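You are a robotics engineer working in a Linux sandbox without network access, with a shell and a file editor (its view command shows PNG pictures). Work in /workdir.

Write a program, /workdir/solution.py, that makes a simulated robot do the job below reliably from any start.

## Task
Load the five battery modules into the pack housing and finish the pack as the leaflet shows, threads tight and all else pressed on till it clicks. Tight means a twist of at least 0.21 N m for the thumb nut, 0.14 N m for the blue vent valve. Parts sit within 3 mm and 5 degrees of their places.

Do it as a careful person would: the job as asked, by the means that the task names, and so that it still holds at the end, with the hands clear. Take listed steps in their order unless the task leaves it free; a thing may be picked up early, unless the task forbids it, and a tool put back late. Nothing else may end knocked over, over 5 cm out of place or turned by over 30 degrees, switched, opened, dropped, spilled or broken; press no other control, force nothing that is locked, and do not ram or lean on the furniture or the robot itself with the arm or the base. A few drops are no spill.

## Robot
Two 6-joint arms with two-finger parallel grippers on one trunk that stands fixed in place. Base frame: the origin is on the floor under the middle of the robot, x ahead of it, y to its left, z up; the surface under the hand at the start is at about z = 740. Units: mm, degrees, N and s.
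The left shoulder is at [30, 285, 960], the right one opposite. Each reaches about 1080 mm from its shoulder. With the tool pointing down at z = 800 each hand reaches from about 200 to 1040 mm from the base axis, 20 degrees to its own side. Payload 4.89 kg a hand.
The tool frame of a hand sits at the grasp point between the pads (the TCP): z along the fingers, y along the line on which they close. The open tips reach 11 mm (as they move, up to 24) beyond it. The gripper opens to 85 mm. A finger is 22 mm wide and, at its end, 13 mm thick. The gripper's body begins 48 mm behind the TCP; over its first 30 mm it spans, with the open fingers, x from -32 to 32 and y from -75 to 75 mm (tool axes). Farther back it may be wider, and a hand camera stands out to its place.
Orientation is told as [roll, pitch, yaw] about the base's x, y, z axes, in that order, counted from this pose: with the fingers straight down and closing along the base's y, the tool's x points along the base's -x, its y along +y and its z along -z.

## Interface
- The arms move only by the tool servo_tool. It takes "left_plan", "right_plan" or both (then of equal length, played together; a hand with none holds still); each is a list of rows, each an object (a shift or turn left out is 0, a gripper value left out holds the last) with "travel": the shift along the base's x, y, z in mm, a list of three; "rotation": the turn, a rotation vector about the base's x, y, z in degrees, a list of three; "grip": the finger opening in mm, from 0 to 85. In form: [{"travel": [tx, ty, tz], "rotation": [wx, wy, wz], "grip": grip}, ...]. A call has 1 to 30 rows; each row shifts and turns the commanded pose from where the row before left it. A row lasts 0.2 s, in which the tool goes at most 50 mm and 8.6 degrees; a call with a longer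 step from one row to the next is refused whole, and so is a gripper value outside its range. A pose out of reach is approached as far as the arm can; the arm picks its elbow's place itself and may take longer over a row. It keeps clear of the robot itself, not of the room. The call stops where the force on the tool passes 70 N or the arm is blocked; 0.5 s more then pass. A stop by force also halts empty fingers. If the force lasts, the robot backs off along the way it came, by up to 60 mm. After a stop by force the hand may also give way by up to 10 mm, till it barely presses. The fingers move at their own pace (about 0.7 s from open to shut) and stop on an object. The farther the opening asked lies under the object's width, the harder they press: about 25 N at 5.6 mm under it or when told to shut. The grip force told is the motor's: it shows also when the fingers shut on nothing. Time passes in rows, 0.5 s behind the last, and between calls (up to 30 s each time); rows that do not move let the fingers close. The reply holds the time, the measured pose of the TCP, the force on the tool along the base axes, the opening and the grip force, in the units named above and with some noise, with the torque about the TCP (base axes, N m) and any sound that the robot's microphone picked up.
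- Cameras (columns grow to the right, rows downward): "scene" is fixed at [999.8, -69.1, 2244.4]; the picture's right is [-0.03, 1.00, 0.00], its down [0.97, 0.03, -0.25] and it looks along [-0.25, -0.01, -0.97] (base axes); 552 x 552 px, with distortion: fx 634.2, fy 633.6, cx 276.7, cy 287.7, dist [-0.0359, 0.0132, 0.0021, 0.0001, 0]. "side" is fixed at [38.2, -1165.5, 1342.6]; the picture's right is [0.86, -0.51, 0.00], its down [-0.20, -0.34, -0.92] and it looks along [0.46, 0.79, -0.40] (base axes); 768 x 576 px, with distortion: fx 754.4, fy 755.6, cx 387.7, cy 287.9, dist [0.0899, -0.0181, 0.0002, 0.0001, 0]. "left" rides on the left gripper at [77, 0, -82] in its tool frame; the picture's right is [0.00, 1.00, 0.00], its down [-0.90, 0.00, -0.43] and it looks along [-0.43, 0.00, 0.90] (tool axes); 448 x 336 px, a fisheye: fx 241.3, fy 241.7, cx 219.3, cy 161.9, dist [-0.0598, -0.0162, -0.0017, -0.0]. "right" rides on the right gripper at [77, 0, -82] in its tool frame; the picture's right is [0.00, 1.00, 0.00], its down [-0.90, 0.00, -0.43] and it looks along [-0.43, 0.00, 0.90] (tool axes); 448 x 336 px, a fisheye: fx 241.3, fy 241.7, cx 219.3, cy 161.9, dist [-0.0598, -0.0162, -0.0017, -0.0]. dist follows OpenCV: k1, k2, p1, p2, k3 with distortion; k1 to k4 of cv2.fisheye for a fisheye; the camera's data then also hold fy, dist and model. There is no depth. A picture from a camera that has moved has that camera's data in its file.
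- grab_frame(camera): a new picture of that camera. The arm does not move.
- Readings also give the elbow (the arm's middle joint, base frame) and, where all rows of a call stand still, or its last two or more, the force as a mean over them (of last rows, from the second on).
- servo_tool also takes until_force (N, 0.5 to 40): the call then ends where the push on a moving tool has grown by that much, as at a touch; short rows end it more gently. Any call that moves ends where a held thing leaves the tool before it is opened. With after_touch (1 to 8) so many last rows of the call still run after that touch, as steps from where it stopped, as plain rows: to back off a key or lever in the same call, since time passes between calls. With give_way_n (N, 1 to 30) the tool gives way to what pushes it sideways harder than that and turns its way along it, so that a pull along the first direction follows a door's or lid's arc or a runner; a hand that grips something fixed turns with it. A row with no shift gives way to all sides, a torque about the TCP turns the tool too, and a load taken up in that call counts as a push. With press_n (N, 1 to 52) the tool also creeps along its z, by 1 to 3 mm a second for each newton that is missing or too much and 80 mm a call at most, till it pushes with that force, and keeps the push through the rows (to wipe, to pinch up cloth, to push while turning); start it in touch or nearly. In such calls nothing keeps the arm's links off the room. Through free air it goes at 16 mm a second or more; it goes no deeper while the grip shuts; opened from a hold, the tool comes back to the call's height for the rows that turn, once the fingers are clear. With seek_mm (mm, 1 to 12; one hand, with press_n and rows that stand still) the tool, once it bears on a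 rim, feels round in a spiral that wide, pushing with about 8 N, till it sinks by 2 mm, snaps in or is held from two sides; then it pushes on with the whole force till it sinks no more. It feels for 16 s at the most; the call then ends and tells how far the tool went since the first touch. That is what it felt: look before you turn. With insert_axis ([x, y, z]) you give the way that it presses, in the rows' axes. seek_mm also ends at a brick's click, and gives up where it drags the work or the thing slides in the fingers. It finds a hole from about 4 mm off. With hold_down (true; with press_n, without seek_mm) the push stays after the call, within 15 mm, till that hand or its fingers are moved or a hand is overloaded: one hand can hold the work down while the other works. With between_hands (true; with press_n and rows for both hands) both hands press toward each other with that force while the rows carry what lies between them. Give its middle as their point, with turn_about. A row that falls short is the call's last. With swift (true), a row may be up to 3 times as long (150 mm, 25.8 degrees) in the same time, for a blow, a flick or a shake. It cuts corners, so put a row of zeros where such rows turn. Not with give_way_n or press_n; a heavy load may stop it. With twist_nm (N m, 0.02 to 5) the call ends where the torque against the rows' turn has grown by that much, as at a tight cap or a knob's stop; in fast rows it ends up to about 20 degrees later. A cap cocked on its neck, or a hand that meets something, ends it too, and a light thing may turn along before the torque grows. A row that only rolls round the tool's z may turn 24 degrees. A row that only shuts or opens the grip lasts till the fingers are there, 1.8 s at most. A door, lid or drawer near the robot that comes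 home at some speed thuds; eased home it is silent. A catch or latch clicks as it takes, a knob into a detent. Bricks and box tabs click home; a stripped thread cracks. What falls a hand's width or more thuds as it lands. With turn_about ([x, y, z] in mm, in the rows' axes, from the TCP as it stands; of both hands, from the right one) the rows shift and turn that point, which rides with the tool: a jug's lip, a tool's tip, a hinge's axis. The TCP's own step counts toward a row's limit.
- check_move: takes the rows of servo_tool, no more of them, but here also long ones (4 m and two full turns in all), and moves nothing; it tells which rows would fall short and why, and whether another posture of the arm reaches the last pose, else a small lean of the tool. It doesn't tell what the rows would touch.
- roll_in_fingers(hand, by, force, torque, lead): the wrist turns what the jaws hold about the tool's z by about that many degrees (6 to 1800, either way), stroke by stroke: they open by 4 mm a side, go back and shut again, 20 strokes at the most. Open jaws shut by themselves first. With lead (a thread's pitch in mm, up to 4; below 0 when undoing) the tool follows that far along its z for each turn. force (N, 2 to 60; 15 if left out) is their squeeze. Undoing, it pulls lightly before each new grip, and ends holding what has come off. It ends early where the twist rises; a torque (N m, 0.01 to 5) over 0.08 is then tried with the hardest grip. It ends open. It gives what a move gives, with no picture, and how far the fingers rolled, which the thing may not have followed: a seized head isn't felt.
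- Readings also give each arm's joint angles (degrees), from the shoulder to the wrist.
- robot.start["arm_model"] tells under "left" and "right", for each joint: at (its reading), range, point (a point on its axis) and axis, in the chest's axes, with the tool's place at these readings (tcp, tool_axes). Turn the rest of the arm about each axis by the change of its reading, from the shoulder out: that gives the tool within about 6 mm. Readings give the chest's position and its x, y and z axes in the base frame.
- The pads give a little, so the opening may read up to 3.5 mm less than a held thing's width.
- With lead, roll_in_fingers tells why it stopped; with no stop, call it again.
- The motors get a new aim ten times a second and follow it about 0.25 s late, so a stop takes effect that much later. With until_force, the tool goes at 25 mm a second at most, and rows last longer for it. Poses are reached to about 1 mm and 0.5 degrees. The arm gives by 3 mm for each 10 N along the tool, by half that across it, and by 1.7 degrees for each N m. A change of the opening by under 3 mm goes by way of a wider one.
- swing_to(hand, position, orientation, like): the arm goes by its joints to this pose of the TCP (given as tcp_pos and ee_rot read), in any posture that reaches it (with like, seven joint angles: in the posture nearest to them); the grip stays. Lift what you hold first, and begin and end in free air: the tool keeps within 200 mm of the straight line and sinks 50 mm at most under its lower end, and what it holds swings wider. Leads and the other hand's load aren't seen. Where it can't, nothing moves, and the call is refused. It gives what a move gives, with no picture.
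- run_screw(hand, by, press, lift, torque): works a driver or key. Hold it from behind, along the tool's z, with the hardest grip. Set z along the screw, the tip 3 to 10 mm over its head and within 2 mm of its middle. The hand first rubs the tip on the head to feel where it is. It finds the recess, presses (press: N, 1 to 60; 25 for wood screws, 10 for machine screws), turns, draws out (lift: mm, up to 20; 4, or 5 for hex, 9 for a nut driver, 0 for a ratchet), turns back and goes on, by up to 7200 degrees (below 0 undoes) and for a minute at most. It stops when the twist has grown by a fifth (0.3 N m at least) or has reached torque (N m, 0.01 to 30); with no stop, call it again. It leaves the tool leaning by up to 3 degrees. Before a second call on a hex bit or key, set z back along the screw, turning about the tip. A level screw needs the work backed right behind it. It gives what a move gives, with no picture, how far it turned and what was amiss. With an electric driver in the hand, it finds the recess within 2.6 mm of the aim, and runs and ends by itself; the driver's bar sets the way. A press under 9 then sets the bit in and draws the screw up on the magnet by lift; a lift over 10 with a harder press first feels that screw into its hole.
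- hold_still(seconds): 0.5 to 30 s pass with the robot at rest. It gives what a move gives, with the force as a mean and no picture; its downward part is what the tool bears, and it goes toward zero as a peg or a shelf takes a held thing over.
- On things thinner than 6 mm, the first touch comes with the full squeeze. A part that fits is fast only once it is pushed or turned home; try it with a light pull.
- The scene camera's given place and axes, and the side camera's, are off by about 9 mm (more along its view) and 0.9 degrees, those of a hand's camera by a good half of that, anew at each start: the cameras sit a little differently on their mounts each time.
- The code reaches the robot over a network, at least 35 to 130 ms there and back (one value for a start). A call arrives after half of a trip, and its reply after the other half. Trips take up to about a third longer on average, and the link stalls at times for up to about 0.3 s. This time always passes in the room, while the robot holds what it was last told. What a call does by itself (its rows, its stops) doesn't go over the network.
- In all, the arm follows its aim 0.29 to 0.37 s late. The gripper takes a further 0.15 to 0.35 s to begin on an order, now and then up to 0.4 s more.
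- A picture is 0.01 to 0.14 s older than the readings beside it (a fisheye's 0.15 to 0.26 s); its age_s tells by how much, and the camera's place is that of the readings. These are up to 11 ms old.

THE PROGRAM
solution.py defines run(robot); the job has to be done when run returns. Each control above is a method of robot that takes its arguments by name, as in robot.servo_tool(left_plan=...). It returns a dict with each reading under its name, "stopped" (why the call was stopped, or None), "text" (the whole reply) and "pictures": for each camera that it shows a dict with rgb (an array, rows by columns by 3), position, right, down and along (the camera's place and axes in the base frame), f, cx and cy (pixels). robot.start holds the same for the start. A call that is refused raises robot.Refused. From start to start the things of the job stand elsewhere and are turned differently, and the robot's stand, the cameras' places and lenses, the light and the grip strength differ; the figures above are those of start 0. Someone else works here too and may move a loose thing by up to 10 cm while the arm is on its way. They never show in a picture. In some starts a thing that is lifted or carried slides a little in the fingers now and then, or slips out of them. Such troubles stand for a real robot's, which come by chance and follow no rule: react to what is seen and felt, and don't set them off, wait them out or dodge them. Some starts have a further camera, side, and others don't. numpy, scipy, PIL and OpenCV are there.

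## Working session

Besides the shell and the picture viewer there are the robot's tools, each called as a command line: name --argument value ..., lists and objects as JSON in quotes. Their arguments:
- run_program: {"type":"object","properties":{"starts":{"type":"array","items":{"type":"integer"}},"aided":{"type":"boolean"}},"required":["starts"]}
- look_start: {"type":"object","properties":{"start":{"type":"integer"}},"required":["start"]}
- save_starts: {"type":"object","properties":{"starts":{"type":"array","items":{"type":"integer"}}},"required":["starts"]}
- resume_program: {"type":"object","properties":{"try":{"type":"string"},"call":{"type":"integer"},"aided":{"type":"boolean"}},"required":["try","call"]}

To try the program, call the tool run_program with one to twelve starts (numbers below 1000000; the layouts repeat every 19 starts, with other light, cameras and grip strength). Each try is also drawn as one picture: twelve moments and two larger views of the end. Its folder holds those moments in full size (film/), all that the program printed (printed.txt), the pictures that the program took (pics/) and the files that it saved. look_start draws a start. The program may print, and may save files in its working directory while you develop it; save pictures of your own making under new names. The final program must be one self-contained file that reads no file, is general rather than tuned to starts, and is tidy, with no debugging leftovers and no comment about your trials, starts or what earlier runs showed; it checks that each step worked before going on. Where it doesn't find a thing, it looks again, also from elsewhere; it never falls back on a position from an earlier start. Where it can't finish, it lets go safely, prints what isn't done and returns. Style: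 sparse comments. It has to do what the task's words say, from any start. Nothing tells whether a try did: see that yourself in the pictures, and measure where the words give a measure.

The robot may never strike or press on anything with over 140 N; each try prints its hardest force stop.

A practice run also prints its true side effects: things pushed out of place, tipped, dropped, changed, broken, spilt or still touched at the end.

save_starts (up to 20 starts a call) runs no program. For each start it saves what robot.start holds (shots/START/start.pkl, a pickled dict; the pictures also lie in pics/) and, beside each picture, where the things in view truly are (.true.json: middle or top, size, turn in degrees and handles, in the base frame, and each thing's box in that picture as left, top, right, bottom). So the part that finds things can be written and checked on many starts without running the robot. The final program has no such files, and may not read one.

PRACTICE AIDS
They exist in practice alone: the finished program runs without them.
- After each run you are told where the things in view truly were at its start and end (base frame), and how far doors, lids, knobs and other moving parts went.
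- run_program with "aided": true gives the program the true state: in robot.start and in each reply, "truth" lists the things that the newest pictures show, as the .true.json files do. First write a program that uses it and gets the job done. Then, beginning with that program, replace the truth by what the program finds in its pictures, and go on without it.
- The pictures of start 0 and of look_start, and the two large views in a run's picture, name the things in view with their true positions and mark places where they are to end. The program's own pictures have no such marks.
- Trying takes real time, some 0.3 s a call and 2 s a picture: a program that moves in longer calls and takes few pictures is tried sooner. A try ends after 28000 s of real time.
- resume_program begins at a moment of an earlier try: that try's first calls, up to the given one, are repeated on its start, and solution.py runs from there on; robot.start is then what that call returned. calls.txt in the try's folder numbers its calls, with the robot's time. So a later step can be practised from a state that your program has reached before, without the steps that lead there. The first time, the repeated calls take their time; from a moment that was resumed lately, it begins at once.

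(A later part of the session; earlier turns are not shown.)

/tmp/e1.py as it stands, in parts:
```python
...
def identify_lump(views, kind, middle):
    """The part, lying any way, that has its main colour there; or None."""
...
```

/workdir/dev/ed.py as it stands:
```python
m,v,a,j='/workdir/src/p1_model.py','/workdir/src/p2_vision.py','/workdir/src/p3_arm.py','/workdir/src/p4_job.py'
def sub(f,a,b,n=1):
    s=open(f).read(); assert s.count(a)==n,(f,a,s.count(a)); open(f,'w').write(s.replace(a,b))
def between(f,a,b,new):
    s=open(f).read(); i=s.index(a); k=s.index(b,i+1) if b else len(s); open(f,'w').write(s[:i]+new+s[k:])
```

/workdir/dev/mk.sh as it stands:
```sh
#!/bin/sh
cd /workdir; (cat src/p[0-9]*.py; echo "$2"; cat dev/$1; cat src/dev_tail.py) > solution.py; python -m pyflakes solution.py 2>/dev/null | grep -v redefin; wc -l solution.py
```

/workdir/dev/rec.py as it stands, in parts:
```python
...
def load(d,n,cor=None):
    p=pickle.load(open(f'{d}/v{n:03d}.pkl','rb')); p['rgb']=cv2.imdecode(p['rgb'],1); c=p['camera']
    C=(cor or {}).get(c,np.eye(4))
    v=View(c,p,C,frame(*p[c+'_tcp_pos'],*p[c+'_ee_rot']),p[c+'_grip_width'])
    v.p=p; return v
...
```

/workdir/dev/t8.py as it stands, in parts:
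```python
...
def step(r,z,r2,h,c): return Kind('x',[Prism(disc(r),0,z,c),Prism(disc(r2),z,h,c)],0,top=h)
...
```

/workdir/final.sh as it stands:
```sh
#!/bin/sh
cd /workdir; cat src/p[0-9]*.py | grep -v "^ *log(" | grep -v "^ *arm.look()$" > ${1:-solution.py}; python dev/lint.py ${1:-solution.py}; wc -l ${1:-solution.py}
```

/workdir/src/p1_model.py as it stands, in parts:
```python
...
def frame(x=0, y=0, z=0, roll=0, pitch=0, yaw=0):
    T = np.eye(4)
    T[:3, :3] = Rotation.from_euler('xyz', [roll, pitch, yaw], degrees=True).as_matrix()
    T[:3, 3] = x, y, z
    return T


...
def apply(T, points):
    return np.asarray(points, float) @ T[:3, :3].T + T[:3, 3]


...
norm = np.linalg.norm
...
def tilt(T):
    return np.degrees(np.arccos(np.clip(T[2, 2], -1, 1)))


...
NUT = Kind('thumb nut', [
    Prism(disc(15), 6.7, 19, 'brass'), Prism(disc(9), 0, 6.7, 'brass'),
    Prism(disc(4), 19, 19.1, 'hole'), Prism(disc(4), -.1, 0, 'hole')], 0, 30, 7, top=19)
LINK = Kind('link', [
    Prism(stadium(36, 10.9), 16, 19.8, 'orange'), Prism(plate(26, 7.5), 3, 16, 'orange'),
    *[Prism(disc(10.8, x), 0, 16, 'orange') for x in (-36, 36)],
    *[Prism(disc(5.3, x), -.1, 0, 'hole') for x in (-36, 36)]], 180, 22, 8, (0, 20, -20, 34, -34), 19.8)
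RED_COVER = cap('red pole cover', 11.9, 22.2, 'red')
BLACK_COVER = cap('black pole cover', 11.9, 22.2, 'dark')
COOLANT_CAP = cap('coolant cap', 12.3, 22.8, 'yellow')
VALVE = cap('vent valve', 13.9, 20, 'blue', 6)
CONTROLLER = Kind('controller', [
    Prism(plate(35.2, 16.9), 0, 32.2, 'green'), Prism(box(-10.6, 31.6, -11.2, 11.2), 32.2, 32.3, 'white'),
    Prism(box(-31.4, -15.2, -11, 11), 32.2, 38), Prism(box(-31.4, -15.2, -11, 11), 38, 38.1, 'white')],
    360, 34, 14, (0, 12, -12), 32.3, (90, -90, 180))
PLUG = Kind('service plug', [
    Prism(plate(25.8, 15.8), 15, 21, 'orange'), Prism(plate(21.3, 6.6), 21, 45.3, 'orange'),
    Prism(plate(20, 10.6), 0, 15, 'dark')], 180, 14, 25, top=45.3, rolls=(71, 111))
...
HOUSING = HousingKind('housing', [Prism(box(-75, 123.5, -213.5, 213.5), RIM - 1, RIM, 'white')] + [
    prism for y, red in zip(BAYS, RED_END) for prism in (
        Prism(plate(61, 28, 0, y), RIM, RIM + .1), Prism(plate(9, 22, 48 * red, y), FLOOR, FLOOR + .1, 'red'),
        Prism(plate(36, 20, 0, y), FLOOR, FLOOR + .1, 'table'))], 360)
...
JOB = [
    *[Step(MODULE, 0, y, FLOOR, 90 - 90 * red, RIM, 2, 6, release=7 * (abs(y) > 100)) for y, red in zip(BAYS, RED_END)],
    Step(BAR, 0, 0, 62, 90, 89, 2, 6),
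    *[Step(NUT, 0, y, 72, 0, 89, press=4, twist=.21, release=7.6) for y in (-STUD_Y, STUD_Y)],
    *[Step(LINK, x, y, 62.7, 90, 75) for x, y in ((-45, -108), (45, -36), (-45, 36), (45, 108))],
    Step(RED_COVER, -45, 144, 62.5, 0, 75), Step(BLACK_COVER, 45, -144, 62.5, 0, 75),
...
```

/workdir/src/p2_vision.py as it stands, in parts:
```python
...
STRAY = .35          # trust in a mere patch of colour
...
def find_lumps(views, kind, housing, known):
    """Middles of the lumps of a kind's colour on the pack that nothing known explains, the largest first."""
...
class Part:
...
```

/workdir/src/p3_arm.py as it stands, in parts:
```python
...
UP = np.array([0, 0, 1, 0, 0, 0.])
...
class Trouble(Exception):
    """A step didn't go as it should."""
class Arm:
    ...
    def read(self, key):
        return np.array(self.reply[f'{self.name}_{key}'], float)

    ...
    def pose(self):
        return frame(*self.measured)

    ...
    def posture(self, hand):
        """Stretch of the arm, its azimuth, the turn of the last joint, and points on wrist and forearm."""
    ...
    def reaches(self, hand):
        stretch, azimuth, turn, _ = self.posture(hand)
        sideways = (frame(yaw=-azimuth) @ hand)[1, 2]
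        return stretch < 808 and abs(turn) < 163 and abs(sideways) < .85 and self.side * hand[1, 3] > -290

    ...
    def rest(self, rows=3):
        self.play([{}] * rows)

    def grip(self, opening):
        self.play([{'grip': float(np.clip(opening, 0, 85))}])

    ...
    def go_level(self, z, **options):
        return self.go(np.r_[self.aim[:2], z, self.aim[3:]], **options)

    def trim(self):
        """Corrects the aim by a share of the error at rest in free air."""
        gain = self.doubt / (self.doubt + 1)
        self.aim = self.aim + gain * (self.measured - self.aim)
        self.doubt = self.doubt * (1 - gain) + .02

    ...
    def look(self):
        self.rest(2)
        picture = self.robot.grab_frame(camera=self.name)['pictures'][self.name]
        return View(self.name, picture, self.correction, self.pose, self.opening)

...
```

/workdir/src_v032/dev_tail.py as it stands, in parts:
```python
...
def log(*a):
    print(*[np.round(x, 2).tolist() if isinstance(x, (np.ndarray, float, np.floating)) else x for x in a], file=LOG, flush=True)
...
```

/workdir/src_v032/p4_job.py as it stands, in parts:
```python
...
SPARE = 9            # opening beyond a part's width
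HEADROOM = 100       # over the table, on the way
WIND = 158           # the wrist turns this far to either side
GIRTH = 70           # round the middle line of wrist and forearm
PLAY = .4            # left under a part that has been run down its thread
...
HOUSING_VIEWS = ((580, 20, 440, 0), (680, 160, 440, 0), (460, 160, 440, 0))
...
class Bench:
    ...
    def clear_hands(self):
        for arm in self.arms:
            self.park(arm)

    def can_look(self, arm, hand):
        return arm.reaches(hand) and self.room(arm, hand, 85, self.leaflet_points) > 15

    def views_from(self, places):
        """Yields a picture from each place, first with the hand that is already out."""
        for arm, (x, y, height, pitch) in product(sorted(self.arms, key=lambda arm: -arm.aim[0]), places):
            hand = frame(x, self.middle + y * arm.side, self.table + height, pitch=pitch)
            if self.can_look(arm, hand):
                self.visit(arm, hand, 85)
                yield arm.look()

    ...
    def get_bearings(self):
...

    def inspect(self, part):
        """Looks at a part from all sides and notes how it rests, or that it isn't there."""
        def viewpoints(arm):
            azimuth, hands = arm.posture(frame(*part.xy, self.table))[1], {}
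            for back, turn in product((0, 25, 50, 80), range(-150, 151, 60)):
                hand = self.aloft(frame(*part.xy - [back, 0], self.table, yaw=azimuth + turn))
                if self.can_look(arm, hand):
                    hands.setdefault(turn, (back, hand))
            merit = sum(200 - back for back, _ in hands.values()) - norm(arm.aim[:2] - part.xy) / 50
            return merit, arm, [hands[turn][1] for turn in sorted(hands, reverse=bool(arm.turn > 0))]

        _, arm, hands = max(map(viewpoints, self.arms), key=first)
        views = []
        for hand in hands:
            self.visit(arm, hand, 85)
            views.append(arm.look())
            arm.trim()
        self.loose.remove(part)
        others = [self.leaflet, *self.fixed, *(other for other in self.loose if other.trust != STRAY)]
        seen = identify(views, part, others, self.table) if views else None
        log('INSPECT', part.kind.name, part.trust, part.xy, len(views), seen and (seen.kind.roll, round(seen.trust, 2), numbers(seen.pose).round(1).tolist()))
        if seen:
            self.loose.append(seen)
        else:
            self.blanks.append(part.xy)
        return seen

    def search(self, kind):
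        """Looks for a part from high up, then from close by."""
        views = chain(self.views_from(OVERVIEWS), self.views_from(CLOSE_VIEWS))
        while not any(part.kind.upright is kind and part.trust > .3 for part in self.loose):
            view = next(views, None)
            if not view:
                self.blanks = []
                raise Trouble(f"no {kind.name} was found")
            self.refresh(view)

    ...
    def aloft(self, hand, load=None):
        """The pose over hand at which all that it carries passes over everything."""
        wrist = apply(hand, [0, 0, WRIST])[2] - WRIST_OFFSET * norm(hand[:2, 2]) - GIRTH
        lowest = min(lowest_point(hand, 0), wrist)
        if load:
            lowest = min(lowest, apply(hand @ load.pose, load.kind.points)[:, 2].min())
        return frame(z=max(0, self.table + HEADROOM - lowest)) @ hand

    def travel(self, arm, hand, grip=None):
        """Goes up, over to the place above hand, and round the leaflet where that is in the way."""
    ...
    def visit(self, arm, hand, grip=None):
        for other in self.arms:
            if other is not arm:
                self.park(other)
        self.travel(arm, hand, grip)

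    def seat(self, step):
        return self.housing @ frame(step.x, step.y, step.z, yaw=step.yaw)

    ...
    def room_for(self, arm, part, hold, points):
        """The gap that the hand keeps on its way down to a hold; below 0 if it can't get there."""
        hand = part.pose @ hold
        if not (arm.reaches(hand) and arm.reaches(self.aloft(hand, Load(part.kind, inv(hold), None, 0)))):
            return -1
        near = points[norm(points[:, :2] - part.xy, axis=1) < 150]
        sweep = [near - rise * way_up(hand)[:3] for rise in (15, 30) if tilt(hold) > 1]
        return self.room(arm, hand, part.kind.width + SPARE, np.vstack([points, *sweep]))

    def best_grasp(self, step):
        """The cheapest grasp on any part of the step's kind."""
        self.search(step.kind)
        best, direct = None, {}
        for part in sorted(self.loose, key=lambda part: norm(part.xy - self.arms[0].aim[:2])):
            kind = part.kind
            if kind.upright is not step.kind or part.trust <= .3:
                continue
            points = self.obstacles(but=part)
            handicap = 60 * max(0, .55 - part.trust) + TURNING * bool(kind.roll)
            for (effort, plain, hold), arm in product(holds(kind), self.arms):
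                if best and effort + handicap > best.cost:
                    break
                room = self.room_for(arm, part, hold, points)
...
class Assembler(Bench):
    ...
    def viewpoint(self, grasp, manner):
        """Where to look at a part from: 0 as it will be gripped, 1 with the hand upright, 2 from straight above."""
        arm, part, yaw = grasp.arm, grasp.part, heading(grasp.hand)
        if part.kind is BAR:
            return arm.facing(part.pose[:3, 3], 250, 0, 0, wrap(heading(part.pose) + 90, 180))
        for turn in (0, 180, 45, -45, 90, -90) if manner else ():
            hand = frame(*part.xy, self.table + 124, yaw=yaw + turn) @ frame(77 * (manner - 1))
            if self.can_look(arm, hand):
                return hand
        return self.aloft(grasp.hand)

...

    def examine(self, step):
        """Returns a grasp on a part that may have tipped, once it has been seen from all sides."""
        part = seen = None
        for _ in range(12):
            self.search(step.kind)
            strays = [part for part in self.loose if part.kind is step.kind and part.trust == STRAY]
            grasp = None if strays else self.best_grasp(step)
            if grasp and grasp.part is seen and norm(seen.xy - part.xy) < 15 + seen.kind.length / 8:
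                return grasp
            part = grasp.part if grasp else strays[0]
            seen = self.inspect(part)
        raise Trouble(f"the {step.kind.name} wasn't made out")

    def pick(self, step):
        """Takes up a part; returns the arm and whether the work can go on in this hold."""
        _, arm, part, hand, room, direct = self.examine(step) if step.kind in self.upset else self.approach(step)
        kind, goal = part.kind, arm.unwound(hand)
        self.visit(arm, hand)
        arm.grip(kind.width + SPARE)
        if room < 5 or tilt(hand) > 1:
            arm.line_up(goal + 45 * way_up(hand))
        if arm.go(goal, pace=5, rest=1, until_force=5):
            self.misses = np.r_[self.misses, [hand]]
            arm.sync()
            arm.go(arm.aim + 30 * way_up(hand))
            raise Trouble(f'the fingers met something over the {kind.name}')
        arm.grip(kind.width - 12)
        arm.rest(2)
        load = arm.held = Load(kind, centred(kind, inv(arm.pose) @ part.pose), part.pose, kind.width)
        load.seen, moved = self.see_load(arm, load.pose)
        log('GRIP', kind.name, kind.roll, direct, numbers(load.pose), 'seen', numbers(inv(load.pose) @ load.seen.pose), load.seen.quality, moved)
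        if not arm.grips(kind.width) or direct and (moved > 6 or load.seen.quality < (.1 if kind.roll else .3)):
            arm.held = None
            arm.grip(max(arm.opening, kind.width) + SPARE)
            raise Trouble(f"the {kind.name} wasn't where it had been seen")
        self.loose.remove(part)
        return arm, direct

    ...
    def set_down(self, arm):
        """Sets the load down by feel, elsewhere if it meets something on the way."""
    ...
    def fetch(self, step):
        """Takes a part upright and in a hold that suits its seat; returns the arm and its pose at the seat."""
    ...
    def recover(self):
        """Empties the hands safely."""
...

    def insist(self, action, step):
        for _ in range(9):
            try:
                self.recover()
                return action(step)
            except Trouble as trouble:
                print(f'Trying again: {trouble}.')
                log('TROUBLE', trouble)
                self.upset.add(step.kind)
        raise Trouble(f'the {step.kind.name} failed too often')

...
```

View /workdir/pics/a.png

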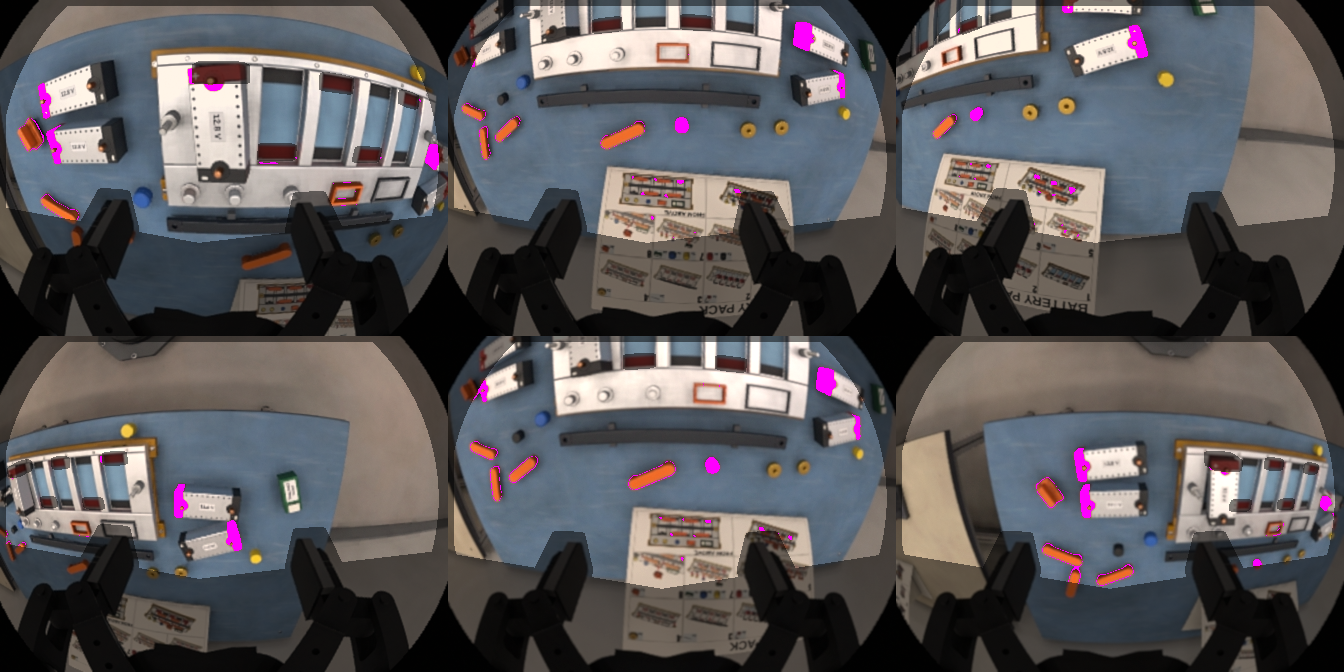

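```bash
cd /workdir; cat > /tmp/e2.py <<'EOF'
import sys; sys.path.insert(0,'/workdir/dev')
from ed import *
between(j,'    def inspect(self, part):','        self.loose.remove(part)\n        others','''    def views_round(self, xy, level):
        """Pictures of a place from all sides."""
        def viewpoints(arm):
            azimuth, hands = arm.posture(frame(*xy, level))[1], {}
            for back, turn in product((0, 25, 50, 80, 120, 170), range(-150, 151, 60)):
                hand = frame(*xy - [back, 0], level + CLOSE_LOOK, yaw=azimuth + turn)
                if self.can_look(arm, hand):
                    hands.setdefault(turn, (back, hand))
            merit = sum(200 - back for back, _ in hands.values()) - norm(arm.aim[:2] - xy) / 50
            return merit, arm, [hands[turn][1] for turn in sorted(hands, reverse=bool(arm.turn > 0))]

        _, arm, hands = max(map(viewpoints, self.arms), key=first)
        views = []
        for hand in hands:
            self.visit(arm, hand, 85)
            views.append(arm.look())
            arm.trim()
        return views

    def inspect(self, part):
        """Looks at a part from all sides and notes how it rests, or that it isn't there."""
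        views = self.views_round(part.xy, self.table)
''')
sub(j,'''    def search(self, kind):''','''    def search_pack(self, kind):
        """A part that has fallen onto the pack, or None."""
        known = [Part(HOUSING, self.housing), *self.fixed]
        for place in find_lumps(list(self.views_from(HOUSING_VIEWS)), kind, self.housing, known)[:3]:
            views = self.views_round(place[:2], place[2] - 10)
            for middle in find_lumps(views, kind, self.housing, known):
                if norm(middle - place) < 40 and (part := identify_lump(views, kind, middle)):
                    return part
        return None

    def search(self, kind):''')
sub(j,'''HEADROOM = 100       # over the table, on the way
''','''HEADROOM = 100       # over the table, on the way
CLOSE_LOOK = 124     # height of the hand over what it looks at
''')
sub(j,"self.table + 124, yaw=yaw + turn)","self.table + CLOSE_LOOK, yaw=yaw + turn)")
sub(j,"for rise in (15, 30) if tilt(hold) > 1]","for rise in (15, 30) if tilt(hand) > 1]")
sub(j,'''    def best_grasp(self, step):
        """The cheapest grasp on any part of the step's kind."""
        self.search(step.kind)
        best, direct = None, {}
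        for part in sorted(self.loose, key=lambda part: norm(part.xy - self.arms[0].aim[:2])):
''','''    def best_grasp(self, step, only=None):
        """The cheapest grasp on any part of the step's kind."""
        if not only:
            self.search(step.kind)
        best, direct = None, {}
        for part in [only] if only else sorted(self.loose, key=lambda part: norm(part.xy - self.arms[0].aim[:2])):
''')
between(j,'    def examine(self, step):','    def pick(self','''    def examine(self, step):
        """Returns a grasp on a part that may have tipped, once it has been seen from all sides."""
        part = seen = None
        wanted = sum(other.kind is step.kind for other in self.todo)
        for _ in range(12):
            trusts = [part.trust for part in self.loose if part.kind.upright is step.kind]
            if STRAY not in trusts and len(trusts) < wanted:
                if lodged := self.search_pack(step.kind):
                    return self.best_grasp(step, lodged)._replace(direct=False)
                wanted = 0
            self.search(step.kind)
            strays = [part for part in self.loose if part.kind is step.kind and part.trust == STRAY]
            grasp = None if strays else self.best_grasp(step)
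            if grasp and grasp.part is seen and norm(seen.xy - part.xy) < 15 + seen.kind.length / 8:
                return grasp
            part = grasp.part if grasp else strays[0]
            seen = self.inspect(part)
        raise Trouble(f"the {step.kind.name} wasn't made out")

''')
sub(j,'''        self.visit(arm, hand)
        arm.grip(kind.width + SPARE)
        if room < 5''','''        self.visit(arm, frame(z=55) @ hand)
        arm.grip(kind.width + SPARE)
        if room < 5''')
sub(j,'''        self.loose.remove(part)
        return arm, direct''','''        self.loose = [other for other in self.loose if other is not part]
        return arm, direct''')
EOF
python /tmp/e2.py; for d in runs/032_*; do echo $d $(stat -c %y $d/pics/$(ls $d/pics | head -1) | cut -c12-19) $(stat -c %y $d/printed.txt | cut -c12-19); done; python - <<'EOF'
import pickle,glob
for f in sorted(glob.glob('/workdir/runs/02[0-9]*/v030.pkl'))[-30:]:
    p=pickle.load(open(f,'rb'))
    if p['truth']: print(f,p['truth'][:2]); break
EOF
```

```text
runs/032_start70 00:00:00 21:54:29
runs/032_start71 00:00:00 22:03:28
runs/032_start72 00:00:00 21:52:10
runs/032_start74 00:00:00 21:50:31
runs/032_start75 00:00:00 21:51:07
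runs/032_start81 00:00:00 21:40:44
runs/032_start83 00:00:00 22:06:26
runs/032_start85 00:00:00 21:53:19
runs/032_start88 00:00:00 23:00:48
runs/032_start89 00:00:00 21:59:11
runs/032_start90 00:00:00 21:52:33
runs/032_start95 00:00:00 21:57:46
/workdir/runs/021_start1/v030.pkl [{'name': 'small battery module', 'centre': [526.0, 408.0, 766.0], 'size': [52.0, 120.0, 53.0], 'yaw': -8.0, 'tilt': 0, 'foot_top_z': [740.0, 793.0]}, {'name': 'small battery module', 'centre': [724.0, 404.0, 766.0], 'size': [52.0, 120.0, 53.0], 'yaw': 8.0, 'tilt': 0, 'foot_top_z': [740.0, 793.0]}]
```

```bash
cd /workdir; cat > dev/x6.py <<'EOF'


class OnTable(Exception): pass
class Test(Assembler):
    rescuing = False
    def truth(self, kind):
        o = self.robot.r.grab_frame(camera='scene'); self.robot.calls += 1
        return [(t['centre'], t['yaw'], t['tilt']) for t in o.get('truth') or [] if kind.name in t['name']]
    def toss(self, step, rng):
        arm, hand = self.fetch(step)
        for _ in range(50):
            at = frame(*apply(self.housing, [rng.uniform(-50, 100), rng.uniform(-170, 170), 0])[:2] - hand[:2, 3], 0) @ hand
            if arm.reaches(self.aloft(at, arm.held)): break
        if rng.random() < .35:
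            self.visit(arm, hand); arm.go_level(arm.aim[2] + rng.choice([0, 35])); arm.grip(85)
        else:
            self.visit(arm, at); self.travel(arm, hand, 85)
        arm.rest(8)
        self.recover()
        log('TOSSED', step.kind.name, self.truth(step.kind))
    def examine(self, step):
        grasp = super().examine(step)
        if self.rescuing and grasp.part.pose[2, 3] < self.table + 10: raise OnTable
        return grasp
    def rescue(self, step):
        self.rescuing, picked = True, 0
        try:
            for _ in range(3):
                try:
                    self.recover()
                    arm, _ = self.pick(step); self.set_down(arm)
                    return 'rescued'
                except Trouble as e:
                    log('TROUBLE', e); self.upset.add(step.kind)
                    if 'was found' in str(e): break
            return 'FAILED'
        except OnTable:
            return 'table'
        finally:
            self.rescuing = False
    def trial(self, step, rng):
        self.todo.sort(key=lambda s: s is not step)
        try:
            self.recover(); self.toss(step, rng); result = self.rescue(step)
        except Trouble as e:
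            result = f'ERROR {e}'
        truth = self.truth(step.kind)
        log('RESULT', step.kind.name, result, truth)
        print(step.kind.name, result, [t[0][2] for t in truth])
def run(robot):
    t = Test(robot); t.get_bearings(); rng = np.random.default_rng(int(t.housing[0, 3] * 13 + t.housing[1, 3] * 7) % 100000)
    which = rng.integers(5)
    try:
        for k, step in enumerate(JOB[:6]):
            if k == which: t.trial(step, rng)
            t.insist(t.install, step); t.fixed.append(Part(step.kind, t.seat(step))); t.todo.remove(step)
    except Trouble as e:
        print('GAVE UP', e); return
    t.fixed.append(t.stand)
    kinds = [NUT, LINK, RED_COVER, BLACK_COVER, COOLANT_CAP, VALVE, CONTROLLER, PLUG]
    for k in rng.permutation(8)[:6]:
        t.trial(next(s for s in JOB if s.kind is kinds[k]), rng)
    t.recover(); t.clear_hands()
EOF
python - <<'EOF'
s=open('/workdir/dev/x6.py').read()
s=s.replace("""    def rescue(self, step):""","""    def insist(self, action, step):
        for _ in range(4):
            try:
                self.recover(); return action(step)
            except Trouble as trouble:
                log('TROUBLE', trouble); self.upset.add(step.kind)
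        raise Trouble(f'the {step.kind.name} failed too often')
    def rescue(self, step):""")
open('/workdir/dev/x6.py','w').write(s)
EOF
sh dev/mk.sh x6.py ""; ./final.sh /tmp/f.py
```

```text
1751 solution.py
undefined set()
unused {'__init__', '_', 'run', '__post_init__'} unused attrs set()
unknown self attrs {'z1', 'z0'}
long []
1636 /tmp/f.py
```

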